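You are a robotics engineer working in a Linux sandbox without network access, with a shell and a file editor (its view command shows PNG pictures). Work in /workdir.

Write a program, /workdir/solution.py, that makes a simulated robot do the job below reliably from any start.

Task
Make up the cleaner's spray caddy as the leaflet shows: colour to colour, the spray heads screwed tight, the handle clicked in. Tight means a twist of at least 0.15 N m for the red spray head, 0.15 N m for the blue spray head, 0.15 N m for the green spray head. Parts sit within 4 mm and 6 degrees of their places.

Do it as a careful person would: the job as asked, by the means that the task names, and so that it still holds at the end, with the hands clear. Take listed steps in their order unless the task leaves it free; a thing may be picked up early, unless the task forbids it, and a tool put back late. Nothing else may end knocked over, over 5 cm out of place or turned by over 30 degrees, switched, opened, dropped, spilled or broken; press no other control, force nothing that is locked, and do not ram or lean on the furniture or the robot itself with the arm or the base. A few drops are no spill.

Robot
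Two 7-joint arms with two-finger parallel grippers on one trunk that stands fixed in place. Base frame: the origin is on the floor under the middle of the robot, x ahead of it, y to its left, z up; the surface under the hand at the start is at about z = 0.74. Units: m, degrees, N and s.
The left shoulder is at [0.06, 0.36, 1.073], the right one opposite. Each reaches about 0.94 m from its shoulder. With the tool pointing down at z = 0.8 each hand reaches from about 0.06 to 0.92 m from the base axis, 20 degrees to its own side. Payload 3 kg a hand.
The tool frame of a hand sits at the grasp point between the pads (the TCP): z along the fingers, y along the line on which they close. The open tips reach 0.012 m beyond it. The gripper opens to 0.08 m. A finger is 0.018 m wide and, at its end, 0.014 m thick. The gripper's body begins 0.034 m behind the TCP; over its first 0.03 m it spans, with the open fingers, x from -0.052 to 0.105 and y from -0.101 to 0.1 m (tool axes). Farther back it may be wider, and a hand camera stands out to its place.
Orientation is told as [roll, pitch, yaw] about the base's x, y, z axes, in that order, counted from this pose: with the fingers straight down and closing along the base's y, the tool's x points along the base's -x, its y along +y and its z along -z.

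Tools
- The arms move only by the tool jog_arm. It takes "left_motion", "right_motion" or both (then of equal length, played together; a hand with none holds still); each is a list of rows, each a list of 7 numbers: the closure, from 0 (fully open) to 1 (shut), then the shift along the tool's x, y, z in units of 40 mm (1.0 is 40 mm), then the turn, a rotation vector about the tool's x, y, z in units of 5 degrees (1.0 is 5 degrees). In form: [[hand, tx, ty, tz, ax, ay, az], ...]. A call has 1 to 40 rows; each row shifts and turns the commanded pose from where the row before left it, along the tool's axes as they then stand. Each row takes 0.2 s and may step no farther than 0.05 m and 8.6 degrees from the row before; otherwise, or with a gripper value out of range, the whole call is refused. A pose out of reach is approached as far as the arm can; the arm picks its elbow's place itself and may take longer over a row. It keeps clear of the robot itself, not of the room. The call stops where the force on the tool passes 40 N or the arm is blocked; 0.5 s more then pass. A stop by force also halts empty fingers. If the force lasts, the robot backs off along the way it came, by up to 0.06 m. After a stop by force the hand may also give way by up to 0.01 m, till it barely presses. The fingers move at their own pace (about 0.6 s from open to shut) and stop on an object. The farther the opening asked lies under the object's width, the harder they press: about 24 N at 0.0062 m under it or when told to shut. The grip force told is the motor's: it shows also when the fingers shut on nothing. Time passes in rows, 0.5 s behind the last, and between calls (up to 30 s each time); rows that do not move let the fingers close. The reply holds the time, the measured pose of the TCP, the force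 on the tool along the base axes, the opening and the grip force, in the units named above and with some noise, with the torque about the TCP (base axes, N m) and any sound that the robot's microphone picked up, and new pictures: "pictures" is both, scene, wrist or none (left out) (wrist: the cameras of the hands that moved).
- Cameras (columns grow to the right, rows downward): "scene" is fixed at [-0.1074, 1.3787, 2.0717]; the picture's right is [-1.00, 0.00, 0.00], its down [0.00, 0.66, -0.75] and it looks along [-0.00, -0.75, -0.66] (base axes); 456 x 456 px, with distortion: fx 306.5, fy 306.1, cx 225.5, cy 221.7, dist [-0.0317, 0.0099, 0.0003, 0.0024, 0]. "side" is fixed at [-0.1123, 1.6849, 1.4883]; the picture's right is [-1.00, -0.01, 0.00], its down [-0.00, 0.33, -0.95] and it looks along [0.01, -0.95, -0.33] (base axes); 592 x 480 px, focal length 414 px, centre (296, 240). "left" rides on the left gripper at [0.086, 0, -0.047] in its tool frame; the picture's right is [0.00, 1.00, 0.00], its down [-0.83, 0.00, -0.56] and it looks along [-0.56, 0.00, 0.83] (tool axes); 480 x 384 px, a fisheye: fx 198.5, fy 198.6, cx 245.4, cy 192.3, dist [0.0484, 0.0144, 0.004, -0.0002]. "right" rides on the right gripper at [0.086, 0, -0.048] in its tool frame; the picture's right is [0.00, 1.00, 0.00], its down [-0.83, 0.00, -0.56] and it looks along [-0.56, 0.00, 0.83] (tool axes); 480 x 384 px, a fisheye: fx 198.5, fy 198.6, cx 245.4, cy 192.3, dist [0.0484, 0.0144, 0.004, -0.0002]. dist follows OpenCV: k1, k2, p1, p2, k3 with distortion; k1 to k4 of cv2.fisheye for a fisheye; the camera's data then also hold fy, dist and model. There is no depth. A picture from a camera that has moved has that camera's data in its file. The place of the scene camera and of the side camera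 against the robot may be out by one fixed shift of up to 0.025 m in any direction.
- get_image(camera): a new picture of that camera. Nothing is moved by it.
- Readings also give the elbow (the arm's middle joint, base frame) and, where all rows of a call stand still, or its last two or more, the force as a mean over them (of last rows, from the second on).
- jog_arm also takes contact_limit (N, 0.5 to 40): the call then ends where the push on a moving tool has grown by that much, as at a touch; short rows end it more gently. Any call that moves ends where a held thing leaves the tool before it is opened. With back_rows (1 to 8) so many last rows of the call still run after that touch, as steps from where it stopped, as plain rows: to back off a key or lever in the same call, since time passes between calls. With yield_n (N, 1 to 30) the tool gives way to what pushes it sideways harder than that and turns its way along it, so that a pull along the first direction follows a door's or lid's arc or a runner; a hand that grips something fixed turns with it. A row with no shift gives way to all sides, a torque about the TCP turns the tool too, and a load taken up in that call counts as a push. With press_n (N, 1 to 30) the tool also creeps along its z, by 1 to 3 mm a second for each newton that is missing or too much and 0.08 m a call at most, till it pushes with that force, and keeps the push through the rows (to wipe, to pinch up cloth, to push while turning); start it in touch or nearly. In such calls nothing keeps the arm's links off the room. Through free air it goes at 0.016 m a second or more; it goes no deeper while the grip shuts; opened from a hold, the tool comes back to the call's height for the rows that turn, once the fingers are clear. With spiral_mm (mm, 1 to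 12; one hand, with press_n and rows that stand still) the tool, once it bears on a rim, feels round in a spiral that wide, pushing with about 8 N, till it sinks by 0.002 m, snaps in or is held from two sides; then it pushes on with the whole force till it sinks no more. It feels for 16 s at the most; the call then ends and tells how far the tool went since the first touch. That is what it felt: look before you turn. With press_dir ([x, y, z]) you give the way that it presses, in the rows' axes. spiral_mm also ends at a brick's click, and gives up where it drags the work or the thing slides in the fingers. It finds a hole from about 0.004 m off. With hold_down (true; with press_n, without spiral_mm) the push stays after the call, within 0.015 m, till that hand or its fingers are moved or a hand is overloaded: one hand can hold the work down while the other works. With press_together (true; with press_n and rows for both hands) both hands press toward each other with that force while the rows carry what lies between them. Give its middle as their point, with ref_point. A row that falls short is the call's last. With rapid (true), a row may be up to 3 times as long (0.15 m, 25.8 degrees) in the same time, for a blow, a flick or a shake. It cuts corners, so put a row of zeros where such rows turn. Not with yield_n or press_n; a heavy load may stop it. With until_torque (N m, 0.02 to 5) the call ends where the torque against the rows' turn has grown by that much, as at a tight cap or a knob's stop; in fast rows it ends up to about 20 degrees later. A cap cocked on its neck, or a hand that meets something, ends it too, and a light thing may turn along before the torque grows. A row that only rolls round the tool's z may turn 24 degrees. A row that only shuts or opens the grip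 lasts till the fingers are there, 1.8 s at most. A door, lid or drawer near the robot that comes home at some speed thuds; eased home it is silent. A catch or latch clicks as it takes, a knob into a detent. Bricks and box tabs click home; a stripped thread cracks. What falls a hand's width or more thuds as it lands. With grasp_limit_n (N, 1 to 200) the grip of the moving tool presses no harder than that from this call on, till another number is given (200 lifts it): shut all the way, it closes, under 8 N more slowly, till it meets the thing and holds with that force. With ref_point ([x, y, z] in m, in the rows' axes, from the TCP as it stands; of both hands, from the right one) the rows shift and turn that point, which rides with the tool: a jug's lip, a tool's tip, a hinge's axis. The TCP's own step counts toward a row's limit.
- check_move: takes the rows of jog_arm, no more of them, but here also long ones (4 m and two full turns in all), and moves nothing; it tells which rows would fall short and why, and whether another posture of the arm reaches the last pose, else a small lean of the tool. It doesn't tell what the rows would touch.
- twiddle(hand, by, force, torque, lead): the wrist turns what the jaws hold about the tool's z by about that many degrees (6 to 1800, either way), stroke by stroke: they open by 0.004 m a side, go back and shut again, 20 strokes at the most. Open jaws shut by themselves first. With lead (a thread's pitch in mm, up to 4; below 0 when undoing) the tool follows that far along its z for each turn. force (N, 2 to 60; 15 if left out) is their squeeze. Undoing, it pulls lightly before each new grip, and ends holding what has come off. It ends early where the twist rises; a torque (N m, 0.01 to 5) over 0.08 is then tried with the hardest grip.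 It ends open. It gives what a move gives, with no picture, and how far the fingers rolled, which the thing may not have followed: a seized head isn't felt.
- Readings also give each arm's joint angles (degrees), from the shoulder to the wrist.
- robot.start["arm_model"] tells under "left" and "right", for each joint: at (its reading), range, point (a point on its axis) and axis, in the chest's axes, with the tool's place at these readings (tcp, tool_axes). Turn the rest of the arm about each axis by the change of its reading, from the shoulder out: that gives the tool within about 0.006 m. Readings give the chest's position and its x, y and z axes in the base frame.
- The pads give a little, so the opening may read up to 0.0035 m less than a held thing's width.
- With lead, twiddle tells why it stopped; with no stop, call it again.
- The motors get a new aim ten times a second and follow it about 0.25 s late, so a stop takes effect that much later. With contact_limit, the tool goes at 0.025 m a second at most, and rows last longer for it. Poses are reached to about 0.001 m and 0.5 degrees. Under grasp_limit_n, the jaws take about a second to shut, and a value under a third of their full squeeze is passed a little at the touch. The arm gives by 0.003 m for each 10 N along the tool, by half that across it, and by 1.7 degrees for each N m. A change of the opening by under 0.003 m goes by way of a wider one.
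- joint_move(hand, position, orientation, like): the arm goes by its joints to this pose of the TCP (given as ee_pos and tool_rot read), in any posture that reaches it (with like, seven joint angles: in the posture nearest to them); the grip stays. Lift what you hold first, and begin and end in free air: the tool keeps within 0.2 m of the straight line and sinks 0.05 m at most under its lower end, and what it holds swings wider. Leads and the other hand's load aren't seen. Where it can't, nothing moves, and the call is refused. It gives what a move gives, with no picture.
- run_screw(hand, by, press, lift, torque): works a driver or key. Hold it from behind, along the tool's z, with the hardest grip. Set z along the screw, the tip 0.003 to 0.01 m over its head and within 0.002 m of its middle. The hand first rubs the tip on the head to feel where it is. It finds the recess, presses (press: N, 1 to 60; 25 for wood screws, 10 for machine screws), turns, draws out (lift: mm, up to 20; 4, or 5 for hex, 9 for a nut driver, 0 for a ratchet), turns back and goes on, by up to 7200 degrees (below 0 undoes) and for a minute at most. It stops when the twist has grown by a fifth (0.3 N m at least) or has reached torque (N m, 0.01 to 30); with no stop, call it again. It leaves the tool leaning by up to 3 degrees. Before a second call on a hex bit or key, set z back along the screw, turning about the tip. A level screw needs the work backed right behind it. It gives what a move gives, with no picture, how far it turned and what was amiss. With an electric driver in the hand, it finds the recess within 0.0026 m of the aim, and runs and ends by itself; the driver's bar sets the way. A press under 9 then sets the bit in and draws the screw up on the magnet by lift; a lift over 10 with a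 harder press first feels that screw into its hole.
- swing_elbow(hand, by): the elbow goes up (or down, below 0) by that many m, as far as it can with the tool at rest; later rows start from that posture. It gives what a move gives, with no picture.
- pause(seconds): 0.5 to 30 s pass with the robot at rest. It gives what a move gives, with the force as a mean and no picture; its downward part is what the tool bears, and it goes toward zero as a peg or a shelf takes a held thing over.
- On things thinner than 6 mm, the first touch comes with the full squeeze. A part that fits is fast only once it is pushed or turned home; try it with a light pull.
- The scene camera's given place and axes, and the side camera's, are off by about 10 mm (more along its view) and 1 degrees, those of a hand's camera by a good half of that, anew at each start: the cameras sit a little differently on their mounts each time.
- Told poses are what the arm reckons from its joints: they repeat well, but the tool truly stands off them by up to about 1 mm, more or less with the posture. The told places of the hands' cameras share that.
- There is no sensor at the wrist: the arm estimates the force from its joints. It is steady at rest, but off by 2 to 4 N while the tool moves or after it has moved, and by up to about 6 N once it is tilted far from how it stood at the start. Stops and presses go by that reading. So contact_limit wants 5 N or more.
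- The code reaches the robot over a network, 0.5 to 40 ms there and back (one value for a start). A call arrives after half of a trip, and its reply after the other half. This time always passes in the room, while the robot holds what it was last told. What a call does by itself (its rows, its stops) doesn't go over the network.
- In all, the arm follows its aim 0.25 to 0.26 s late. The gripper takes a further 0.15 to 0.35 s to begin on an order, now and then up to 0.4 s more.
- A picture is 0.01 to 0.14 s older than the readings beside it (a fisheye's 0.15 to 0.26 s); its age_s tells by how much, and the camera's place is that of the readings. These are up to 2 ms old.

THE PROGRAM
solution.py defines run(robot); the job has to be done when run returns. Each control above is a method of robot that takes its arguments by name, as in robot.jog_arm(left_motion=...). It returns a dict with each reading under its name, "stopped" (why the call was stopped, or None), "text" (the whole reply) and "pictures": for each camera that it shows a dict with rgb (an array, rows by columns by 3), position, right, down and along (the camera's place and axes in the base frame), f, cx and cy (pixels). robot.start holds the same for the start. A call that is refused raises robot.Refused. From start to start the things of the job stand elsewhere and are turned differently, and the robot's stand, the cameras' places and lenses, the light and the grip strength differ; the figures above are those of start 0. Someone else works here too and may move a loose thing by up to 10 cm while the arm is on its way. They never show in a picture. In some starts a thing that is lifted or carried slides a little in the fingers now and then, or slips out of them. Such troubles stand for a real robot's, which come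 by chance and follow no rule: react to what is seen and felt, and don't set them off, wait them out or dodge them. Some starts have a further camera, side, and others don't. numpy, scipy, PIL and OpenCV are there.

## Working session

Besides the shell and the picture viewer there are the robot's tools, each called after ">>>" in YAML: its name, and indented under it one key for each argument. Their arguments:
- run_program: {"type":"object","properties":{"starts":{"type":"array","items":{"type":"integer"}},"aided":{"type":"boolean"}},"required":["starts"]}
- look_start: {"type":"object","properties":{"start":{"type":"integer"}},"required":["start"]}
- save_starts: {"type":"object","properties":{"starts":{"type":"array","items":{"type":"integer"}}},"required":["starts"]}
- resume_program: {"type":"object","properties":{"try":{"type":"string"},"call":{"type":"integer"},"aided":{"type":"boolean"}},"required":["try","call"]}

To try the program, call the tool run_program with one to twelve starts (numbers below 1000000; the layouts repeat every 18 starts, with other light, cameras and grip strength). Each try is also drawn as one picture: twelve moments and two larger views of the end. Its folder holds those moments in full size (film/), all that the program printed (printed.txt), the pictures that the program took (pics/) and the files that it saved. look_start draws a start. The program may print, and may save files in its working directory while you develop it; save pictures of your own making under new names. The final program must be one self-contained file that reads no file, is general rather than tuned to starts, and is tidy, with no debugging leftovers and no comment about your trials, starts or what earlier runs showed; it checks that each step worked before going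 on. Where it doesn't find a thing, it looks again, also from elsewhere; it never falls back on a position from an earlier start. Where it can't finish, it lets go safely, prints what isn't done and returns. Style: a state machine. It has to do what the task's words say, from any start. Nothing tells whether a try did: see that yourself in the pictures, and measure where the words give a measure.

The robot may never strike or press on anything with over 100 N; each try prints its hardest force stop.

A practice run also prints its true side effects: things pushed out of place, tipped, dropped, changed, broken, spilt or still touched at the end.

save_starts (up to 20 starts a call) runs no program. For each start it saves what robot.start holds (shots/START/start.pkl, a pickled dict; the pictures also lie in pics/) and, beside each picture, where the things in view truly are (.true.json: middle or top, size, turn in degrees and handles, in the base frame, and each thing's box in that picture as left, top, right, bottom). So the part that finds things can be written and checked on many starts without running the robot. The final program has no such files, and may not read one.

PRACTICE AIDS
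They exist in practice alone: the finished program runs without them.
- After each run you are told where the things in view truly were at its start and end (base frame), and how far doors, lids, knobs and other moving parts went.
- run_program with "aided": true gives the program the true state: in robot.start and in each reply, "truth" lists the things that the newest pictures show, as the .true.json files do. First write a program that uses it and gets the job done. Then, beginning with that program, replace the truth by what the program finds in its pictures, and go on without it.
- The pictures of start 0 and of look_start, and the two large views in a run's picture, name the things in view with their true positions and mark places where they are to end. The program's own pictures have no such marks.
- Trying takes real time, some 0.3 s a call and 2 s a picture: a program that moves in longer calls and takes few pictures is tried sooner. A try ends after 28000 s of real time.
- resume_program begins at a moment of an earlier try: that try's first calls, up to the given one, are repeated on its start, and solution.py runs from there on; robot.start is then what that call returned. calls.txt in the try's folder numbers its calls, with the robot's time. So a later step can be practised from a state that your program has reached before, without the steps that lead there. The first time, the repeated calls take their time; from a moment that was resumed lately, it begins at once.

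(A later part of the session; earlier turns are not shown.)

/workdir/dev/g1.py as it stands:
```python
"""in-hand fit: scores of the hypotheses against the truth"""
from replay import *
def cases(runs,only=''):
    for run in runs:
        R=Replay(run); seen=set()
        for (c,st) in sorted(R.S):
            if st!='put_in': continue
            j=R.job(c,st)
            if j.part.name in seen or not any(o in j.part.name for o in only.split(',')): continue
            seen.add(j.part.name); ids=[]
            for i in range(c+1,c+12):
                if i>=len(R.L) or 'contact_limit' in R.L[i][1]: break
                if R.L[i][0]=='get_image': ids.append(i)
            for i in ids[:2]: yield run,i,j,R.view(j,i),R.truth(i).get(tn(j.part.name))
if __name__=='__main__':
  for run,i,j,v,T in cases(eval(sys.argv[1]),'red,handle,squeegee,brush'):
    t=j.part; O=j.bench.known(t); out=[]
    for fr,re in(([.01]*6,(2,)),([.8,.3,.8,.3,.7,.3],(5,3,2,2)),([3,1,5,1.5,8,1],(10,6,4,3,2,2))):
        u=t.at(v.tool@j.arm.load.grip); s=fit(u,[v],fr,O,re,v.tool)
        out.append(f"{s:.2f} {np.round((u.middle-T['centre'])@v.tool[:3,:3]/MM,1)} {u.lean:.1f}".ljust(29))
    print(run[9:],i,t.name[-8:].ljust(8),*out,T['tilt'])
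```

>>> run_program:
  starts: [18,20,23,29,30,31,21,25,46,32,33,34]
  aided: true

```text
start 18: the program ran to its end; ended at 1132 s after 633 calls; force stops 0; side effects: none; picture: runs/018_start18/film.png
truly, at the start (base frame, m): spray caddy middle [0.602, -0.114, 0.761], turned 166.0 degrees; red label bottle middle [0.651, 0.175, 0.806], turned -76.0 degrees; red refill middle [0.723, -0.275, 0.803], turned -90.0 degrees; blue label bottle middle [0.732, 0.082, 0.806], turned -176.0 degrees; blue refill middle [0.593, -0.275, 0.803], turned -90.0 degrees; green label bottle middle [0.473, 0.135, 0.806], turned 98.0 degrees; green refill middle [0.658, -0.275, 0.803], turned -90.0 degrees; keyboard brush middle [0.788, -0.275, 0.81], turned -90.0 degrees; small yellow squeegee middle [0.8, -0.36, 0.801], turned 0.0 degrees; red spray head middle [0.82, 0.185, 0.769], turned 79.0 degrees; blue spray head middle [0.754, 0.335, 0.769], turned 66.0 degrees; green spray head middle [0.816, 0.05, 0.769], turned -101.0 degrees; black carrying handle middle [0.645, -0.36, 0.817], turned 0.0 degrees; thumb nut middle [0.625, 0.39, 0.748], turned 90.0 degrees; thumb nut middle [0.685, 0.39, 0.748], turned 90.0 degrees
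truly, at the end (base frame, m): spray caddy middle [0.602, -0.114, 0.761], turned 166.0 degrees; red label bottle middle [0.719, -0.101, 0.812], turned -105.0 degrees; red refill middle [0.719, -0.101, 0.837], turned -50.0 degrees; blue label bottle middle [0.612, -0.074, 0.812], turned 164.0 degrees; blue refill middle [0.613, -0.074, 0.837], turned 81.0 degrees; green label bottle middle [0.506, -0.047, 0.812], turned 164.0 degrees; green refill middle [0.505, -0.047, 0.837], turned 17.0 degrees; keyboard brush middle [0.695, -0.196, 0.811], turned 85.0 degrees; small yellow squeegee middle [0.491, -0.145, 0.802], turned -14.0 degrees; red spray head middle [0.722, -0.087, 0.894], turned 166.0 degrees; blue spray head middle [0.615, -0.06, 0.894], turned 168.0 degrees; green spray head middle [0.509, -0.034, 0.894], turned 165.0 degrees; black carrying handle middle [0.597, -0.136, 0.824], turned -14.0 degrees; white charger middle [0.64, 0.47, 0.775], turned 0.0 degrees
PUT_IN: the green spray head does not go in
The caddy is made up.

start 20: the program ran to its end; ended at 750 s after 383 calls; force stops 0; side effects: none; picture: runs/018_start20/film.png
truly, at the start (base frame, m): spray caddy middle [0.545, 0.039, 0.761], turned -163.0 degrees; red label bottle middle [0.656, 0.215, 0.806], turned -18.0 degrees; red refill middle [0.672, -0.175, 0.803], turned -90.0 degrees; blue label bottle middle [0.753, 0.248, 0.806], turned -46.0 degrees; blue refill middle [0.542, -0.175, 0.803], turned -90.0 degrees; green label bottle middle [0.425, 0.218, 0.806], turned -56.0 degrees; green refill middle [0.608, -0.175, 0.803], turned -90.0 degrees; keyboard brush middle [0.737, -0.175, 0.81], turned -90.0 degrees; small yellow squeegee middle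 [0.75, -0.26, 0.801], turned 0.0 degrees; red spray head middle [0.909, 0.305, 0.769], turned -85.0 degrees; blue spray head middle [0.697, 0.291, 0.755], turned 140.0 degrees; green spray head middle [0.528, 0.255, 0.769], turned 104.0 degrees; black carrying handle middle [0.595, -0.26, 0.817], turned 0.0 degrees; thumb nut middle [0.635, 0.49, 0.748], turned 90.0 degrees; yellow network insert middle [0.695, 0.49, 0.755], turned -90.0 degrees; thumb nut middle [0.575, 0.49, 0.748], turned 90.0 degrees
truly, at the end (base frame, m): spray caddy middle [0.545, 0.039, 0.761], turned -163.0 degrees; red label bottle middle [0.639, 0.112, 0.812], turned 17.0 degrees; red refill middle [0.64, 0.112, 0.837], turned 101.0 degrees; blue label bottle middle [0.533, 0.078, 0.812], turned 17.0 degrees; blue refill middle [0.533, 0.079, 0.837], turned -30.0 degrees; green label bottle middle [0.428, 0.046, 0.812], turned -163.0 degrees; green refill middle [0.428, 0.046, 0.837], turned -169.0 degrees; keyboard brush middle [0.737, -0.175, 0.81], turned -90.0 degrees; small yellow squeegee middle [0.75, -0.26, 0.801], turned 0.0 degrees; red spray head middle [0.997, 0.297, 0.769], turned 78.0 degrees; blue spray head middle [0.697, 0.291, 0.755], turned 140.0 degrees; green spray head middle [0.528, 0.255, 0.769], turned 104.0 degrees; black carrying handle middle [0.595, -0.26, 0.817], turned 0.0 degrees; white charger middle [0.59, 0.57, 0.775], turned 0.0 degrees; leaflet middle [0.919, 0.014, 0.873], turned -86.0 degrees; thumb nut middle [0.575, 0.49, 0.748], turned 90.0 degrees
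PICK: the red spray head is no longer where it was
PICK: no grasp brings the red spray head to its place
PICK: no grasp brings the red spray head to its place
PICK: no grasp brings the red spray head to its place
PICK: no grasp brings the red spray head to its place
 dev cap

start 23: the program ran to its end; ended at 1303 s after 664 calls; force stops 0; side effects: none; picture: runs/018_start23/film.png
truly, at the start (base frame, m): spray caddy middle [0.514, -0.015, 0.761], turned -101.0 degrees; red label bottle middle [0.737, 0.049, 0.806], turned -31.0 degrees; red refill middle [0.673, -0.225, 0.803], turned -90.0 degrees; blue label bottle middle [0.685, 0.18, 0.806], turned -116.0 degrees; blue refill middle [0.543, -0.225, 0.803], turned -90.0 degrees; green label bottle middle [0.433, 0.233, 0.806], turned 153.0 degrees; green refill middle [0.608, -0.225, 0.803], turned -90.0 degrees; keyboard brush middle [0.738, -0.225, 0.81], turned -90.0 degrees; small yellow squeegee middle [0.75, -0.31, 0.801], turned 0.0 degrees; red spray head middle [0.554, 0.21, 0.769], turned 154.0 degrees; blue spray head middle [0.614, 0.37, 0.755], turned -84.0 degrees; green spray head middle [0.909, 0.233, 0.769], turned 76.0 degrees; black carrying handle middle [0.595, -0.31, 0.817], turned 0.0 degrees; thumb nut middle [0.575, 0.44, 0.748], turned 90.0 degrees; thumb nut middle [0.636, 0.442, 0.748], turned 95.0 degrees; yellow network insert middle [0.695, 0.44, 0.755], turned -90.0 degrees
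truly, at the end (base frame, m): spray caddy middle [0.514, -0.016, 0.761], turned -101.0 degrees; red label bottle middle [0.495, 0.1, 0.812], turned 78.0 degrees; red refill middle [0.495, 0.1, 0.837], turned -21.0 degrees; blue label bottle middle [0.474, -0.008, 0.812], turned -102.0 degrees; blue refill middle [0.475, -0.008, 0.837], turned 84.0 degrees; green label bottle middle [0.453, -0.116, 0.812], turned 168.0 degrees; green refill middle [0.454, -0.116, 0.837], turned 63.0 degrees; keyboard brush middle [0.591, 0.083, 0.811], turned 0.0 degrees; small yellow squeegee middle [0.551, -0.125, 0.802], turned 79.0 degrees; red spray head middle [0.481, 0.103, 0.894], turned -102.0 degrees; blue spray head middle [0.46, -0.005, 0.894], turned -101.0 degrees; green spray head middle [0.44, -0.113, 0.894], turned -102.0 degrees; black carrying handle middle [0.537, -0.02, 0.824], turned 79.0 degrees; white charger middle [0.59, 0.52, 0.775], turned 0.0 degrees; thumb nut middle [0.575, 0.44, 0.748], turned 90.0 degrees; black charger middle [0.665, 0.52, 0.78], turned 0.0 degrees
SET_ASIDE: the blue spray head has slipped out of the fingers
PUT_IN: the green spray head has slipped out of the fingers
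The caddy is made up.

start 29: the program ran to its end; ended at 1374 s after 676 calls; force stops 0; side effects: none; picture: runs/018_start29/film.png
truly, at the start (base frame, m): spray caddy middle [0.575, 0.04, 0.761], turned -165.0 degrees; red label bottle middle [0.813, 0.105, 0.806], turned 89.0 degrees; red refill middle [0.723, -0.225, 0.803], turned -90.0 degrees; blue label bottle middle [0.671, 0.233, 0.806], turned 17.0 degrees; blue refill middle [0.593, -0.225, 0.803], turned -90.0 degrees; green label bottle middle [0.475, 0.205, 0.806], turned 107.0 degrees; green refill middle [0.658, -0.225, 0.803], turned -90.0 degrees; keyboard brush middle [0.788, -0.225, 0.81], turned -90.0 degrees; small yellow squeegee middle [0.8, -0.31, 0.801], turned 0.0 degrees; red spray head middle [0.834, 0.389, 0.769], turned -71.0 degrees; blue spray head middle [0.79, 0.231, 0.755], turned 110.0 degrees; green spray head middle [0.934, 0.269, 0.769], turned -4.0 degrees; black carrying handle middle [0.645, -0.31, 0.817], turned 0.0 degrees; thumb nut middle [0.625, 0.44, 0.748], turned 90.0 degrees; thumb nut middle [0.685, 0.44, 0.748], turned 90.0 degrees; white charger middle [0.64, 0.52, 0.775], turned 0.0 degrees
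truly, at the end (base frame, m): spray caddy middle [0.575, 0.04, 0.761], turned -165.0 degrees; red label bottle middle [0.671, 0.108, 0.812], turned 103.0 degrees; red refill middle [0.672, 0.109, 0.837], turned -136.0 degrees; blue label bottle middle [0.565, 0.08, 0.812], turned 103.0 degrees; blue refill middle [0.565, 0.079, 0.837], turned 47.0 degrees; green label bottle middle [0.458, 0.052, 0.812], turned -167.0 degrees; green refill middle [0.459, 0.051, 0.837], turned 25.0 degrees; keyboard brush middle [0.788, -0.225, 0.81], turned -90.0 degrees; small yellow squeegee middle [0.8, -0.31, 0.801], turned 0.0 degrees; red spray head middle [0.667, 0.121, 0.894], turned -163.0 degrees; blue spray head middle [0.561, 0.093, 0.894], turned -166.0 degrees; green spray head middle [0.454, 0.065, 0.894], turned -163.0 degrees; black carrying handle middle [0.554, -0.042, 0.789], turned 18.0 degrees; leaflet middle [0.972, -0.011, 0.873], turned -87.0 degrees; white charger middle [0.64, 0.52, 0.775], turned 0.0 degrees; thumb nut middle [0.625, 0.44, 0.748], turned 90.0 degrees
PUT_IN: the red spray head cannot be put in as it is held now
PUT_IN: the red spray head cannot be put in as it is held now
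PUT_IN: the red spray head cannot be put in as it is held now
PUT_IN: there is no free way for the right hand
PUT_IN: the handle has slipped out of the fingers
SURVEY: there is no free way for the left hand
SURVEY: the handle is not to be seen
SURVEY: the handle is not to be seen
SURVEY: the handle is not to be seen
 dev cap

start 30: the program ran to its end; ended at 1003 s after 543 calls; force stops 0; side effects: none; picture: runs/018_start30/film.png
truly, at the start (base frame, m): spray caddy middle [0.602, -0.111, 0.761], turned -4.0 degrees; red label bottle middle [0.446, 0.038, 0.806], turned -23.0 degrees; red refill middle [0.773, -0.275, 0.803], turned -90.0 degrees; blue label bottle middle [0.845, 0.163, 0.806], turned 156.0 degrees; blue refill middle [0.643, -0.275, 0.803], turned -90.0 degrees; green label bottle middle [0.695, 0.042, 0.806], turned -45.0 degrees; green refill middle [0.708, -0.275, 0.803], turned -90.0 degrees; keyboard brush middle [0.838, -0.275, 0.81], turned -90.0 degrees; small yellow squeegee middle [0.85, -0.36, 0.801], turned 0.0 degrees; red spray head middle [0.643, 0.173, 0.769], turned 123.0 degrees; blue spray head middle [0.745, 0.347, 0.755], turned -86.0 degrees; green spray head middle [0.895, 0.34, 0.755], turned 49.0 degrees; black carrying handle middle [0.695, -0.36, 0.817], turned 0.0 degrees; thumb nut middle [0.675, 0.39, 0.748], turned 90.0 degrees; thumb nut middle [0.733, 0.393, 0.748], turned 89.0 degrees; yellow network insert middle [0.795, 0.393, 0.755], turned -98.0 degrees
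truly, at the end (base frame, m): spray caddy middle [0.602, -0.111, 0.761], turned -4.0 degrees; red label bottle middle [0.49, -0.145, 0.812], turned -5.0 degrees; red refill middle [0.49, -0.145, 0.837], turned -129.0 degrees; blue label bottle middle [0.599, -0.152, 0.812], turned 175.0 degrees; green label bottle middle [0.71, -0.16, 0.812], turned 176.0 degrees; green refill middle [0.711, -0.159, 0.837], turned 40.0 degrees; keyboard brush middle [0.838, -0.275, 0.81], turned -90.0 degrees; small yellow squeegee middle [0.85, -0.36, 0.801], turned 0.0 degrees; red spray head middle [0.489, -0.158, 0.894], turned -4.0 degrees; blue spray head middle [0.598, -0.166, 0.894], turned -5.0 degrees; green spray head middle [0.48, 0.229, 0.769], turned 90.0 degrees; black carrying handle middle [0.695, -0.36, 0.817], turned 0.0 degrees; thumb nut middle [0.675, 0.39, 0.748], turned 90.0 degrees; thumb nut middle [0.733, 0.393, 0.748], turned 89.0 degrees; white charger middle [0.69, 0.47, 0.775], turned 0.0 degrees; yellow network insert middle [0.795, 0.393, 0.755], turned -98.0 degrees
PUT_IN: the blue spray head does not go in
PICK: no grasp brings the green spray head to its place
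PUT_IN: the green spray head cannot be put in as it is held now
PUT_IN: the green spray head cannot be put in as it is held now
PUT_IN: the green spray head cannot be put in as it is held now
 dev cap

start 31: the program ran to its end; ended at 961 s after 489 calls; force stops 0; side effects: none; picture: runs/018_start31/film.png
truly, at the start (base frame, m): spray caddy middle [0.613, -0.14, 0.761], turned -93.0 degrees; red label bottle middle [0.762, -0.189, 0.806], turned 135.0 degrees; red refill middle [0.673, -0.375, 0.803], turned -90.0 degrees; blue label bottle middle [0.442, -0.022, 0.806], turned 147.0 degrees; blue refill middle [0.543, -0.375, 0.803], turned -90.0 degrees; green label bottle middle [0.476, -0.127, 0.806], turned -147.0 degrees; green refill middle [0.608, -0.375, 0.803], turned -90.0 degrees; keyboard brush middle [0.738, -0.375, 0.81], turned -90.0 degrees; small yellow squeegee middle [0.75, -0.46, 0.801], turned 0.0 degrees; red spray head middle [0.432, 0.211, 0.769], turned 63.0 degrees; blue spray head middle [0.797, 0.203, 0.769], turned 69.0 degrees; green spray head middle [0.41, 0.09, 0.769], turned -24.0 degrees; black carrying handle middle [0.595, -0.46, 0.817], turned 0.0 degrees; thumb nut middle [0.575, 0.29, 0.748], turned 90.0 degrees
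truly, at the end (base frame, m): spray caddy middle [0.613, -0.14, 0.761], turned -93.0 degrees; red label bottle middle [0.578, -0.028, 0.812], turned -94.0 degrees; red refill middle [0.578, -0.028, 0.837], turned -26.0 degrees; blue label bottle middle [0.572, -0.138, 0.812], turned -94.0 degrees; blue refill middle [0.572, -0.139, 0.837], turned 39.0 degrees; green label bottle middle [0.567, -0.248, 0.812], turned -94.0 degrees; green refill middle [0.567, -0.247, 0.837], turned -28.0 degrees; keyboard brush middle [0.676, -0.033, 0.811], turned -21.0 degrees; small yellow squeegee middle [0.665, -0.243, 0.802], turned 87.0 degrees; red spray head middle [0.564, -0.027, 0.894], turned -92.0 degrees; blue spray head middle [0.559, -0.137, 0.894], turned -93.0 degrees; green spray head middle [0.553, -0.247, 0.894], turned -92.0 degrees; black carrying handle middle [0.636, -0.141, 0.824], turned 87.0 degrees; white charger middle [0.59, 0.37, 0.775], turned 0.0 degrees; socket trough middle [0.58, 0.62, 0.766], turned -90.0 degrees
The caddy is made up.

start 21: the program ran to its end; ended at 961 s after 470 calls; force stops 0; side effects: none; picture: runs/018_start21/film.png
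truly, at the start (base frame, m): spray caddy middle [0.684, -0.02, 0.761], turned -91.0 degrees; red label bottle middle [0.603, 0.207, 0.806], turned -165.0 degrees; red refill middle [0.723, -0.225, 0.803], turned -90.0 degrees; blue label bottle middle [0.814, 0.025, 0.806], turned 102.0 degrees; blue refill middle [0.593, -0.225, 0.803], turned -90.0 degrees; green label bottle middle [0.482, 0.062, 0.806], turned -19.0 degrees; green refill middle [0.658, -0.225, 0.803], turned -90.0 degrees; keyboard brush middle [0.788, -0.225, 0.81], turned -90.0 degrees; small yellow squeegee middle [0.8, -0.31, 0.801], turned 0.0 degrees; red spray head middle [0.501, 0.33, 0.769], turned 163.0 degrees; blue spray head middle [0.513, 0.225, 0.769], turned 7.0 degrees; green spray head middle [0.723, 0.203, 0.769], turned 81.0 degrees; black carrying handle middle [0.645, -0.31, 0.817], turned 0.0 degrees; thumb nut middle [0.625, 0.44, 0.748], turned 90.0 degrees; thumb nut middle [0.685, 0.44, 0.748], turned 90.0 degrees; yellow network insert middle [0.745, 0.44, 0.755], turned -90.0 degrees
truly, at the end (base frame, m): spray caddy middle [0.684, -0.02, 0.761], turned -91.0 degrees; red label bottle middle [0.645, 0.091, 0.812], turned 177.0 degrees; red refill middle [0.645, 0.091, 0.837], turned -129.0 degrees; blue label bottle middle [0.643, -0.019, 0.812], turned 177.0 degrees; blue refill middle [0.642, -0.02, 0.837], turned -97.0 degrees; green label bottle middle [0.641, -0.129, 0.812], turned -3.0 degrees; green refill middle [0.64, -0.129, 0.837], turned 129.0 degrees; keyboard brush middle [0.743, 0.089, 0.811], turned -66.0 degrees; small yellow squeegee middle [0.739, -0.121, 0.802], turned 89.0 degrees; red spray head middle [0.631, 0.091, 0.894], turned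 -92.0 degrees; blue spray head middle [0.629, -0.019, 0.894], turned -90.0 degrees; green spray head middle [0.627, -0.13, 0.894], turned -88.0 degrees; black carrying handle middle [0.707, -0.02, 0.824], turned 89.0 degrees; white charger middle [0.64, 0.52, 0.775], turned 0.0 degrees; thumb nut middle [0.625, 0.44, 0.748], turned 90.0 degrees
The caddy is made up.

start 25: the program ran to its end; ended at 1236 s after 622 calls; force stops 0; side effects: none; picture: runs/018_start25/film.png
truly, at the start (base frame, m): spray caddy middle [0.503, -0.049, 0.761], turned 148.0 degrees; red label bottle middle [0.388, 0.287, 0.806], turned 63.0 degrees; red refill middle [0.723, -0.225, 0.803], turned -90.0 degrees; blue label bottle middle [0.606, 0.193, 0.806], turned 83.0 degrees; blue refill middle [0.593, -0.225, 0.803], turned -90.0 degrees; green label bottle middle [0.413, 0.153, 0.806], turned -141.0 degrees; green refill middle [0.658, -0.225, 0.803], turned -90.0 degrees; keyboard brush middle [0.788, -0.225, 0.81], turned -90.0 degrees; small yellow squeegee middle [0.8, -0.31, 0.801], turned 0.0 degrees; red spray head middle [0.786, 0.163, 0.769], turned -87.0 degrees; blue spray head middle [0.775, 0.061, 0.769], turned 176.0 degrees; green spray head middle [0.842, 0.237, 0.769], turned 91.0 degrees; black carrying handle middle [0.645, -0.31, 0.817], turned 0.0 degrees; thumb nut middle [0.625, 0.44, 0.748], turned 90.0 degrees; thumb nut middle [0.685, 0.44, 0.748], turned 90.0 degrees; yellow network insert middle [0.745, 0.44, 0.755], turned -90.0 degrees
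truly, at the end (base frame, m): spray caddy middle [0.503, -0.049, 0.761], turned 148.0 degrees; red label bottle middle [0.618, -0.073, 0.812], turned 56.0 degrees; red refill middle [0.617, -0.073, 0.837], turned -137.0 degrees; blue label bottle middle [0.525, -0.014, 0.812], turned 56.0 degrees; blue refill middle [0.525, -0.014, 0.837], turned -55.0 degrees; green label bottle middle [0.432, 0.044, 0.812], turned -124.0 degrees; green refill middle [0.432, 0.045, 0.837], turned 138.0 degrees; keyboard brush middle [0.788, -0.225, 0.81], turned -90.0 degrees; small yellow squeegee middle [0.817, -0.315, 0.786], turned 0.0 degrees; red spray head middle [0.625, -0.061, 0.894], turned 149.0 degrees; blue spray head middle [0.532, -0.003, 0.894], turned 147.0 degrees; green spray head middle [0.439, 0.056, 0.894], turned 148.0 degrees; black carrying handle middle [0.491, -0.068, 0.824], turned -32.0 degrees; white charger middle [0.64, 0.52, 0.775], turned 0.0 degrees; thumb nut middle [0.625, 0.44, 0.748], turned 90.0 degrees
PICK: the red spray head is no longer where it was
PUT_IN: the squeegee cannot be put in as it is held now
PUT_IN: the squeegee cannot be put in as it is held now
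PUT_IN: the squeegee cannot be put in as it is held now
SURVEY: the squeegee is not to be seen
SURVEY: the squeegee is not to be seen
 dev cap

start 46: the program ran to its end; ended at 1024 s after 526 calls; force stops 0; side effects: none; picture: runs/018_start46/film.png
truly, at the start (base frame, m): spray caddy middle [0.625, -0.024, 0.761], turned 177.0 degrees; red label bottle middle [0.686, 0.119, 0.806], turned 46.0 degrees; red refill middle [0.723, -0.175, 0.803], turned -90.0 degrees; blue label bottle middle [0.85, 0.437, 0.806], turned 4.0 degrees; blue refill middle [0.593, -0.175, 0.803], turned -90.0 degrees; green label bottle middle [0.519, 0.26, 0.806], turned -131.0 degrees; green refill middle [0.658, -0.175, 0.803], turned -90.0 degrees; keyboard brush middle [0.788, -0.175, 0.81], turned -90.0 degrees; small yellow squeegee middle [0.8, -0.26, 0.801], turned 0.0 degrees; red spray head middle [0.514, 0.143, 0.769], turned -106.0 degrees; blue spray head middle [0.776, 0.215, 0.769], turned 45.0 degrees; green spray head middle [0.641, 0.411, 0.769], turned -49.0 degrees; black carrying handle middle [0.645, -0.26, 0.817], turned 0.0 degrees; thumb nut middle [0.625, 0.49, 0.748], turned 90.0 degrees; thumb nut middle [0.685, 0.49, 0.748], turned 90.0 degrees; white charger middle [0.64, 0.57, 0.775], turned 0.0 degrees
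truly, at the end (base frame, m): spray caddy middle [0.625, -0.024, 0.761], turned 177.0 degrees; red label bottle middle [0.737, 0.01, 0.812], turned -95.0 degrees; red refill middle [0.736, 0.01, 0.837], turned -34.0 degrees; blue label bottle middle [0.627, 0.017, 0.812], turned -5.0 degrees; blue refill middle [0.627, 0.017, 0.837], turned -35.0 degrees; green label bottle middle [0.517, 0.023, 0.812], turned 175.0 degrees; green refill middle [0.517, 0.022, 0.837], turned -171.0 degrees; keyboard brush middle [0.731, -0.088, 0.811], turned 162.0 degrees; small yellow squeegee middle [0.522, -0.076, 0.802], turned -3.0 degrees; red spray head middle [0.738, 0.024, 0.894], turned 176.0 degrees; blue spray head middle [0.628, 0.03, 0.894], turned 178.0 degrees; green spray head middle [0.518, 0.037, 0.894], turned 176.0 degrees; black carrying handle middle [0.623, -0.047, 0.824], turned -3.0 degrees; white charger middle [0.64, 0.57, 0.775], turned 0.0 degrees; thumb nut middle [0.625, 0.49, 0.748], turned 90.0 degrees
The caddy is made up.

start 32: the program ran to its end; ended at 1027 s after 511 calls; force stops 0; side effects: none; picture: runs/018_start32/film.png
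truly, at the start (base frame, m): spray caddy middle [0.62, -0.093, 0.761], turned -180.0 degrees; red label bottle middle [0.431, 0.208, 0.806], turned 135.0 degrees; red refill middle [0.723, -0.225, 0.803], turned -90.0 degrees; blue label bottle middle [0.795, 0.213, 0.806], turned -25.0 degrees; blue refill middle [0.593, -0.225, 0.803], turned -90.0 degrees; green label bottle middle [0.639, 0.171, 0.806], turned 18.0 degrees; green refill middle [0.658, -0.225, 0.803], turned -90.0 degrees; keyboard brush middle [0.788, -0.225, 0.81], turned -90.0 degrees; small yellow squeegee middle [0.8, -0.31, 0.801], turned 0.0 degrees; red spray head middle [0.774, 0.393, 0.755], turned 99.0 degrees; blue spray head middle [0.74, 0.066, 0.769], turned 134.0 degrees; green spray head middle [0.867, 0.384, 0.769], turned -81.0 degrees; black carrying handle middle [0.645, -0.31, 0.817], turned 0.0 degrees; thumb nut middle [0.625, 0.44, 0.748], turned 90.0 degrees; thumb nut middle [0.685, 0.44, 0.748], turned 90.0 degrees; yellow network insert middle [0.746, 0.441, 0.755], turned -91.0 degrees
truly, at the end (base frame, m): spray caddy middle [0.62, -0.093, 0.761], turned -180.0 degrees; red label bottle middle [0.73, -0.052, 0.812], turned 178.0 degrees; red refill middle [0.73, -0.052, 0.837], turned 39.0 degrees; blue label bottle middle [0.62, -0.052, 0.812], turned -2.0 degrees; blue refill middle [0.62, -0.051, 0.837], turned 125.0 degrees; green label bottle middle [0.51, -0.052, 0.812], turned -2.0 degrees; green refill middle [0.509, -0.051, 0.837], turned 26.0 degrees; keyboard brush middle [0.73, -0.15, 0.811], turned -100.0 degrees; small yellow squeegee middle [0.52, -0.15, 0.802], turned 0.0 degrees; red spray head middle [0.73, -0.038, 0.894], turned 179.0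 degrees; blue spray head middle [0.619, -0.038, 0.894], turned -177.0 degrees; green spray head middle [0.514, -0.039, 0.894], turned 161.0 degrees; black carrying handle middle [0.62, -0.116, 0.824], turned 0.0 degrees; white charger middle [0.64, 0.52, 0.775], turned 0.0 degrees; thumb nut middle [0.625, 0.44, 0.748], turned 90.0 degrees
The caddy is made up.

start 33: the program ran to its end; ended at 1224 s after 622 calls; force stops 0; side effects: none; picture: runs/018_start33/film.png
truly, at the start (base frame, m): spray caddy middle [0.796, -0.107, 0.761], turned 104.0 degrees; red label bottle middle [0.613, 0.132, 0.806], turned -152.0 degrees; red refill middle [0.772, -0.325, 0.803], turned -90.0 degrees; blue label bottle middle [0.792, 0.143, 0.806], turned -111.0 degrees; blue refill middle [0.642, -0.325, 0.803], turned -90.0 degrees; green label bottle middle [0.571, -0.012, 0.806], turned 156.0 degrees; green refill middle [0.708, -0.325, 0.803], turned -90.0 degrees; keyboard brush middle [0.838, -0.325, 0.81], turned -90.0 degrees; small yellow squeegee middle [0.85, -0.41, 0.801], turned 0.0 degrees; red spray head middle [0.578, 0.219, 0.769], turned 106.0 degrees; blue spray head middle [0.791, 0.283, 0.769], turned -89.0 degrees; green spray head middle [0.923, 0.158, 0.769], turned 86.0 degrees; black carrying handle middle [0.695, -0.41, 0.817], turned 0.0 degrees
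truly, at the end (base frame, m): spray caddy middle [0.726, -0.087, 0.761], turned 104.0 degrees; red label bottle middle [0.793, -0.184, 0.812], turned 103.0 degrees; red refill middle [0.793, -0.184, 0.837], turned -96.0 degrees; blue label bottle middle [0.765, -0.077, 0.812], turned -77.0 degrees; blue refill middle [0.765, -0.077, 0.837], turned -31.0 degrees; green label bottle middle [0.738, 0.029, 0.812], turned 103.0 degrees; green refill middle [0.738, 0.029, 0.837], turned -13.0 degrees; keyboard brush middle [0.698, -0.208, 0.811], turned -126.0 degrees; small yellow squeegee middle [0.646, -0.005, 0.802], turned -75.0 degrees; red spray head middle [0.806, -0.18, 0.894], turned 104.0 degrees; blue spray head middle [0.779, -0.074, 0.894], turned 104.0 degrees; green spray head middle [0.752, 0.033, 0.894], turned 104.0 degrees; black carrying handle middle [0.703, -0.093, 0.824], turned 104.0 degrees
PUT_IN: the blue spray head has slipped out of the fingers
The caddy is made up.

start 34: the program ran to its end; ended at 1135 s after 582 calls; force stops 0; side effects: none; picture: runs/018_start34/film.png
truly, at the start (base frame, m): spray caddy middle [0.515, -0.061, 0.761], turned 168.0 degrees; red label bottle middle [0.603, 0.22, 0.806], turned 173.0 degrees; red refill middle [0.722, -0.225, 0.803], turned -90.0 degrees; blue label bottle middle [0.854, 0.341, 0.806], turned -56.0 degrees; blue refill middle [0.592, -0.225, 0.803], turned -90.0 degrees; green label bottle middle [0.6, 0.131, 0.806], turned 79.0 degrees; green refill middle [0.658, -0.225, 0.803], turned -90.0 degrees; keyboard brush middle [0.787, -0.225, 0.81], turned -90.0 degrees; small yellow squeegee middle [0.8, -0.31, 0.801], turned 0.0 degrees; red spray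 head middle [0.525, 0.369, 0.769], turned 110.0 degrees; blue spray head middle [0.785, 0.044, 0.769], turned 69.0 degrees; green spray head middle [0.727, 0.37, 0.769], turned -99.0 degrees; black carrying handle middle [0.645, -0.31, 0.817], turned 0.0 degrees; thumb nut middle [0.685, 0.44, 0.748], turned 90.0 degrees; thumb nut middle [0.625, 0.44, 0.748], turned 90.0 degrees; yellow network insert middle [0.745, 0.44, 0.755], turned -90.0 degrees
truly, at the end (base frame, m): spray caddy middle [0.515, -0.061, 0.761], turned 168.0 degrees; red label bottle middle [0.631, -0.044, 0.812], turned 76.0 degrees; red refill middle [0.631, -0.043, 0.837], turned 30.0 degrees; blue label bottle middle [0.523, -0.021, 0.812], turned -104.0 degrees; blue refill middle [0.523, -0.021, 0.837], turned 2.0 degrees; green label bottle middle [0.416, 0.002, 0.812], turned 166.0 degrees; green refill middle [0.416, 0.003, 0.837], turned -13.0 degrees; keyboard brush middle [0.61, -0.139, 0.811], turned 179.0 degrees; small yellow squeegee middle [0.405, -0.096, 0.802], turned -12.0 degrees; red spray head middle [0.634, -0.03, 0.894], turned 169.0 degrees; blue spray head middle [0.526, -0.007, 0.894], turned 167.0 degrees; green spray head middle [0.419, 0.016, 0.894], turned 167.0 degrees; black carrying handle middle [0.51, -0.083, 0.824], turned -12.0 degrees; white charger middle [0.64, 0.52, 0.775], turned 0.0 degrees; thumb nut middle [0.625, 0.44, 0.748], turned 90.0 degrees
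PICK: the red spray head is no longer where it was
The caddy is made up.
```

```bash
cd /workdir/runs; grep -h "is tight" 018_start*/dev.txt | awk '{printf "%s/%s ", $8, $12}'; echo; grep -n "green spray head" 018_start32/dev.txt | tail -22 | cut -c1-170; echo; grep -n -B12 -A3 "cannot be put" 018_start25/dev.txt | head -40 | cut -c1-190
```

```text
0.59/736 0.30/734 0.52/737 0.54/738 0.48/735 0.31/734 0.35/738 0.37/737 0.53/738 0.42/734 0.31/737 0.44/737 0.45/734 0.46/736 0.37/734 0.52/737 0.48/738 0.40/736 0.48/738 0.34/735 0.51/737 0.31/734 0.49/739 0.56/738 0.52/738 0.48/737 0.44/736 0.53/736 0.53/737 0.54/739 0.41/736 0.49/738 
11:   green spray head err [-0.3  0.1  0.1] tilt 0.0/0 yaw -171.3/-171.0 foot 0.74
145:[349 707.0s] PICK green spray head
148:   green spray head err [0.3 0.5 0.2] tilt 0.2/0 yaw -170.7/-170.0 foot 0.765
149:[362 728.8s] PUT_IN green spray head
150:  grip [365] [-2.5 -0.1  2.5] [-0. -0.  0.] green spray head err [ 0.4  0.4 -3.1] tilt 0.2/0 yaw 106.1/107.0 foot 0.943
151:  grip [367] [-0. -0.  0.] [0. 0. 0.] green spray head err [ 0.8  0.7 -3.2] tilt 0.2/0 yaw 106.1/107.0 foot 0.924
153:  > The green spray head is in.
154:   green spray head err [-0.5  0.6  0.9] tilt 0.6/0 yaw 93.8/88.0 foot 0.871
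155:[375 760.7s] SCREW green spray head
157:   green spray head err [ 0.9 -0.   1.1] tilt 0.2/0 yaw -63.9/-64.0 foot 0.87
158:[383 777.8s] SCREW green spray head
160:   green spray head err [0.9 0.2 1.5] tilt 0.2/0 yaw 119.7/120.0 foot 0.868
161:[392 798.9s] SCREW green spray head
163:   green spray head err [ 0.2 -0.4  0.9] tilt 0.4/0 yaw -59.1/-59.0 foot 0.867
164:[400 818.6s] SCREW green spray head
166:   green spray head err [-0.6  1.2  1.3] tilt 0.6/0 yaw 120.5/120.0 foot 0.865
167:[408 838.5s] SCREW green spray head
169:   green spray head err [-0.9  1.7  1.4] tilt 0.5/0 yaw 102.3/103.0 foot 0.865
170:[416 854.2s] SCREW green spray head
172:  > The green spray head is tight: 0.49 N m after 739 degrees.
173:   green spray head err [1.4 1.  1.2] tilt 0.2/0 yaw 70.0/71.0 foot 0.865
218:   green spray head err [0.7 0.2 0.5] tilt 0.5/0 yaw 70.7/71.0 foot 0.865

199-  > The handle is in.
200-   handle err [-0.4 -0.6  0.2] tilt 0.4/0 yaw -32.6/-32.0 foot 0.752
201-[496 984.7s] CLICK handle
202-  push [500] 20.0 went 6.4 hit True z 0.9085 F [0.3, -0.1, 2.4]
203-  > The handle has clicked in.
204-   handle err [-0.4 -0.6  0.2] tilt 0.4/0 yaw -32.6/-32.0 foot 0.752
205-[501 993.7s] PICK squeegee
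206-  push [511] 45.0 went 46.2 hit False z 0.8458 F [2.2, 0.4, 2.1]
207-  plan right cost 3.5 w 8 skew 0 lean 14 final True opening 0.0094
208-   squeegee err [ 0.3 -0.1  0.1] tilt 0.2/0 yaw -0.1/-1.0 foot 0.804
209-[513 1012.4s] PUT_IN squeegee
210-  grip [515] [-4.7  0.1 11.2] [-0.3 15.4  0.2] squeegee err [ 7.2 -4.4  0.6] tilt 15.1/0 yaw -32.5/-33.0 foot 0.936
211:  !! [515] the squeegee cannot be put in as it is held now
212-   squeegee err [ 7.2 -4.4  0.6] tilt 15.1/0 yaw -32.5/-33.0 foot 0.936
213:  > PUT_IN: the squeegee cannot be put in as it is held now
214-[515 1018.0s] RECOVER squeegee
215-   squeegee err [ 7.4 -4.   0.7] tilt 15.1/0 yaw -32.5/-33.0 foot 0.947
216-[516 1019.9s] PUT_IN squeegee
217-  grip [519] [-0.  0. -0.] [-0.   0.   0.1] squeegee err [ 7.7 -4.8 -1.5] tilt 0.2/15 yaw -32.4/-32.0 foot 0.926
218:  !! [519] the squeegee cannot be put in as it is held now
219-   squeegee err [ 7.7 -4.8 -1.5] tilt 0.2/15 yaw -32.4/-32.0 foot 0.926
220:  > PUT_IN: the squeegee cannot be put in as it is held now
221-[519 1023.2s] RECOVER squeegee
222-   squeegee err [ 7.8 -5.3 -0.9] tilt 0.2/15 yaw -32.4/-32.0 foot 0.94
223-[520 1025.1s] PUT_IN squeegee
224-  grip [522] [-0.  -0.  -0.1] [-0.  0. -0.] squeegee err [ 7.6 -5.1 -1.3] tilt 0.1/15 yaw -32.3/-32.0 foot 0.926
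225:  !! [522] the squeegee cannot be put in as it is held now
226-   squeegee err [ 7.6 -5.1 -1.3] tilt 0.1/15 yaw -32.3/-32.0 foot 0.926
227:  > PUT_IN: the squeegee cannot be put in as it is held now
228-[522 1026.8s] RECOVER squeegee
229-  grip [525] [ 0. -0. -0.] [ 0.   0.  -0.2] squeegee err [ 9.1 -0.6 -0.7] tilt 0.3/15 yaw 0.1/0.0 foot 0.796
230-  push [527] 45.0 went 20.5 hit True z 0.8810 F [2.2, 1.0, 0.9]
```

```bash
cd /workdir/runs; grep -n -B7 "!!.*cannot be put" 018_start29/dev.txt | head -9 | cut -c1-190; echo;  grep -n -B7 "!!.*cannot be put" 018_start30/dev.txt | head -9 | cut -c1-190; cd ../dev; cat hop.py | head -30; python3 hop.py 018 | cut -c1-200 | head -50
```

```text
74-   green refill err [0.  0.3 0.1] tilt 0.5/0 yaw 119.5/27.0 foot 0.779
75-[180 356.4s] PICK red spray head
76-  push [191] 45.0 went 45.6 hit False z 0.7884 F [0.8, -0.9, -0.1]
77-  plan left cost 4.0 w 24 skew 0 lean 40 final True opening 0.0225
78-   red spray head err [-10.9  -3.1  25.1] tilt 0.3/18 yaw -161.1/-161.0 foot 0.73
79-[193 378.5s] PUT_IN red spray head
80-  grip [196] [-10.7   0.   18.7] [ 0.1 18.6 -0. ] red spray head err [0.2 1.1 0.7] tilt 18.6/18 yaw 121.2/121.0 foot 0.91
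81:  !! [196] the red spray head cannot be put in as it is held now
82-   red spray head err [0.2 1.1 0.7] tilt 18.6/18 yaw 121.2/121.0 foot 0.91

227-   green spray head err [0.  1.  0.1] tilt 0.0/0 yaw 0.0/0.0 foot 0.74
228-[513 953.2s] PICK green spray head
229-  push [526] 45.0 went 45.4 hit False z 0.7893 F [-1.9, -0.5, 1.9]
230-  plan right cost 2.3 w 24 skew 0 lean 0 final True opening 0.024
231-   green spray head err [ 9.4  0.  25.7] tilt 0.2/18 yaw -0.1/0.0 foot 0.729
232-[528 978.6s] PUT_IN green spray head
233-  grip [530] [ 2.2 -0.2 18.6] [ 0.3 25.5 -0. ] green spray head err [-0.6  0.6  4. ] tilt 25.2/20 yaw -77.9/-78.0 foot 0.907
234:  !! [530] the green spray head cannot be put in as it is held now
235-   green spray head err [-0.6  0.6  4. ] tilt 25.2/20 yaw -77.9/-78.0 foot 0.907
"""hop.py PREFIX: where the pushes of each insertion ended, against the last one, in the tool's level axes"""
from replay import *
import os
for d in sorted(glob.glob(f'/workdir/runs/{sys.argv[1]}*')):
    run=os.path.basename(d); R=Replay(run); keys=sorted(R.S)
    for c,st in keys:
        if st!='put_in': continue
        s=R.S[c,st]; name,g,grip,_=s['arms'][s['arm']]['load']; side=('left','right')[s['arm']]; end=min([k for k,_ in keys if k>c]+[len(R.L)-1])
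        if sys.argv[2] not in name: continue
        T=[FakeArm(side).set(r).pose for n,k,r in R.L[c+1:end+1] if 'contact_limit' in k]
        if len(T)<2: continue
        x=unit(T[-1][:3,0]*(1,1,0)); M=np.c_[x,np.cross(Z,x),Z]
        print(run[9:],c,name[:5],side[0],'back' if grip[0,0]<0 else 'front',f'lean {angle_between(T[-1][:3,2],-Z):.0f}',' '.join('(%.1f %.1f|%.1f)'%tuple((p-T[0])[:3,3]@M/MM) for p in T))Traceback (most recent call last):
  File "/workdir/dev/hop.py", line 9, in <module>
    if sys.argv[2] not in name: continue
       ~~~~~~~~^^^
IndexError: list index out of range
```

```bash
cd /workdir/dev; python3 hop.py 018 head | cut -c1-330; python3 hop.py 018 "e" | grep -v "red s\|blue  \|green " | cut -c1-150 | head -30; cat tx.py; cat d3.py
```

```text
18 295 blue  r back lean 0 (0.0 0.0|0.0) (0.1 0.2|-0.1) (1.1 -0.9|-8.1)
18 368 green l back lean 30 (0.0 0.0|0.0) (-1.0 0.4|1.8) (-0.0 -0.2|0.1) (0.3 1.4|0.1) (0.7 0.5|0.1) (2.9 -0.3|1.6) (1.4 1.7|1.8) (0.7 -0.1|0.3) (2.6 1.0|0.1) (-0.6 1.5|2.0) (1.9 -0.3|1.5) (1.9 2.3|2.2) (-0.1 0.0|2.0) (3.3 -0.1|1.8) (-0.0 2.4|2.0) (0.8 -1.3|1.8) (2.7 2.1|2.2) (-0.7 0.9|1.9) (3.0 -0.9|2.1) (1.2 3.3|1.8)
18 454 green l back lean 30 (0.0 0.0|0.0) (-0.8 0.4|1.9) (0.2 -0.5|0.2) (0.4 1.0|0.3) (0.2 -0.2|0.2) (1.9 -1.3|2.0) (0.7 1.6|0.2) (0.1 -0.9|1.9) (2.6 0.1|-7.6)
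23 196 red s l back lean 30 (0.0 0.0|0.0) (-0.0 -0.1|0.0) (0.1 -1.0|-0.1) (0.1 0.4|0.0) (-1.4 0.1|-8.2)
23 388 blue  l back lean 0 (0.0 0.0|0.0) (0.3 0.7|-8.1)
23 517 green l back lean 0 (0.0 0.0|0.0) (-0.7 0.4|1.2) (-0.4 -0.9|-8.0)
25 395 green l front lean 0 (0.0 0.0|0.0) (-0.3 0.3|-0.7) (0.3 -0.2|-0.2) (0.5 0.5|-0.1) (-1.0 0.1|-8.0)
29 456 green r back lean 0 (0.0 0.0|0.0) (-0.1 -0.3|0.0) (-0.1 -1.5|-8.2)
30 293 blue  l back lean 0 (0.0 0.0|0.0) (-0.3 -0.0|-0.1) (0.3 -1.2|0.0) (0.7 0.4|1.6) (-0.9 -0.5|0.0) (1.1 -1.1|0.2) (-0.0 0.9|-0.7) (-0.7 -1.2|0.3) (1.6 0.4|1.4) (-1.2 0.3|1.3) (0.6 -1.4|0.3) (0.8 1.6|2.0) (-1.5 -0.7|1.8) (1.9 -0.5|2.0) (-1.1 1.0|1.9) (-0.2 -1.6|1.7) (1.7 1.5|1.5) (-2.2 -0.2|1.7) (1.8 -1.7|1.9) (0.2 2.3|1.8)
31 190 red s r back lean 0 (0.0 0.0|0.0) (-0.6 0.4|0.1) (-0.7 -1.3|-7.9)
32 229 red s r back lean 0 (0.0 0.0|0.0) (-0.6 -0.2|-7.9)
33 471 green l back lean 30 (0.0 0.0|0.0) (-0.6 0.4|0.8) (-0.1 -0.8|0.4) (0.6 0.4|-7.2)
34 249 red s l front lean 0 (0.0 0.0|0.0) (-0.3 0.7|0.1) (-0.1 -0.6|0.2) (0.9 1.0|1.8) (-1.4 0.4|-8.0)
46 214 red s r back lean 0 (0.0 0.0|0.0) (-0.2 -0.1|0.0) (-0.1 -0.8|-0.2) (0.8 0.5|0.0) (-0.5 -0.5|-0.1) (0.8 -1.0|-7.9)
46 300 blue  l front lean 30 (0.0 0.0|0.0) (-0.5 0.1|0.1) (1.8 -0.1|-2.3) (2.1 0.7|-2.1) (0.7 0.5|-10.1)
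18 120 red r r back lean 0 (0.0 0.0|0.0) (-0.1 -0.2|-34.4)
20 123 red r r back lean 1 (0.0 0.0|0.0) (0.7 0.4|-36.0)
21 122 red r r back lean 0 (0.0 0.0|0.0) (-0.1 0.2|-34.7)
23 123 red r r back lean 0 (0.0 0.0|0.0) (-0.6 0.3|-34.7)
25 121 red r r back lean 0 (0.0 0.0|0.0) (-0.6 0.2|-34.9)
29 120 red r r back lean 0 (0.0 0.0|0.0) (-0.0 0.2|-34.5)
30 123 red r r back lean 0 (0.0 0.0|0.0) (-0.4 -0.1|-35.1)
31 118 red r r back lean 0 (0.0 0.0|0.0) (-0.1 0.3|-35.3)
31 425 squee r front lean 16 (0.0 0.0|0.0) (0.1 -0.1|0.2) (0.7 -0.9|0.0) (-0.9 -0.0|-36.5)
32 121 red r r back lean 0 (0.0 0.0|0.0) (-0.1 0.2|-35.0)
33 141 red r r back lean 0 (0.0 0.0|0.0) (-0.1 0.3|-34.7)
34 121 red r r back lean 0 (0.0 0.0|0.0) (-0.0 -0.1|-35.9)
46 121 red r r back lean 0 (0.0 0.0|0.0) (-0.8 0.3|-34.6)
import sys,pickle,numpy as np
L=pickle.load(open(f'/workdir/runs/{sys.argv[1]}/log.pkl','rb'))
for i in eval(sys.argv[2]):
    n,k,r=L[i]; side='left' if 'left_motion' in k else 'right' if 'right_motion' in k else None
    ex={a:b for a,b in r.items() if not a.startswith(('left_','right_','chest')) and a not in('text','truth','pictures','taken') and b}
    if not side: print(i,n,k,ex); continue
    m=np.array(k[side+'_motion'])
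    print(i,n[:3],side[0],len(m),'c',m[-1,0].round(2),(m[:,1:].sum(0)*[40,40,40,5,5,5]).round(1).tolist(),{a:b for a,b in k.items() if 'motion' not in a} or '',*[r.get(side+'_'+q) for q in('ee_pos','tool_rot','ft_force','moment','gripper_width')+(('joint angles',) if len(sys.argv)>3 else ())],[b if len(a)>20 else (a,b) for a,b in ex.items() if a!='clock'])
"""d3.py [-z half scale] run:call ... draws the belief (as the replayed program has it) on the last picture before the call"""
from replay import *
ims=[]; A=sys.argv[1:]; zoom=None
if A[0]=='-z': zoom=int(A[1]),float(A[2]); A=A[3:]
for a in A:
    run,i=a.split(':'); i=int(i); R=Replay(run)
    while R.L[i][0]!='get_image': i-=1
    j=R.job(i-1)
    if R.key[1] not in('survey',):
        R.stop=i
        try: getattr(j,R.key[1])()
        except (Done,Trouble) as e: print(a,repr(e))
    v=R.view(j,i)
    if j.arm.load: j.arm.load.thing.pose=v.tool@j.arm.load.grip
    ims.append(draw(v,j.bench.known(),j.part.middle,*zoom) if zoom else draw(v,j.bench.known(),sc=1.5))
mont(ims,2 if len(ims)<5 else 3)
```

```bash
cd /workdir/dev; cat g9.py; python3 sl.py 018 | cut -c1-200 | head -40
```

```text
"""in-hand: unchanged grips and pure slides; prints only the odd ones"""
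from g1 import *
rng=np.random.default_rng(1); E={}
for run,i,j,v,T in cases(eval(sys.argv[1])):
    t=j.part; O=j.bench.known(t); g=j.arm.load.grip; s,P=fit_in_hand(t,g,v,O); u=t.at(P); e=[]
    if not T or not j.arm.holds(): continue
    for d in(3,6,11):
        s2,Q=fit_in_hand(t,inverse(v.tool)@raised(v.tool@g,d*MM),v,O); e.append((np.linalg.norm((Q-P)[:2,3])/MM,(Q-P)[2,3]/MM))
    err=(u.middle-T['centre'])@v.tool[:3,:3]/MM; E.setdefault(t.name[-5:],[]).append([s,*err,*np.abs(e).max(0)])
    if np.abs(err).max()>1.7 or abs(u.lean-T['tilt'])>1.5 or np.abs(e).max()>2.5 or s<.5: print(run[9:],i,t.name[-8:].ljust(8),f"{s:.2f} {np.round(err,1)} {u.lean:.1f}/{T['tilt']}".ljust(32),np.round(e,1).tolist(),flush=True)
for k,e in E.items(): print(k,len(e),np.median(e,0),np.std(e,0))
21 428 squeegee lean 15 [ 3.4 -0.1  1.6] tilt 3
21 430 squeegee lean 18 [-0.2 -0.2  0.2] tilt -5
23 372 blue spray head lean 48 [ 2.2 -0.2  1.6] tilt 4
29 196 red spray head lean 40 [-6.6  0.9 26.3] tilt 18
29 199 red spray head lean 22 [-0.  -0.7 -0. ] tilt -36
29 206 red spray head lean 21 [0.6 0.4 1.1] tilt 3
29 336 blue spray head lean 0 [ 2.3 -1.9  1.8] tilt -3
30 530 green spray head lean 0 [10.7  0.2 27.5] tilt 20
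30 533 green spray head lean 25 [ 0.6 -0.5 -0.1] tilt -40
31 442 squeegee lean 15 [2.  0.7 1. ] tilt 2
```

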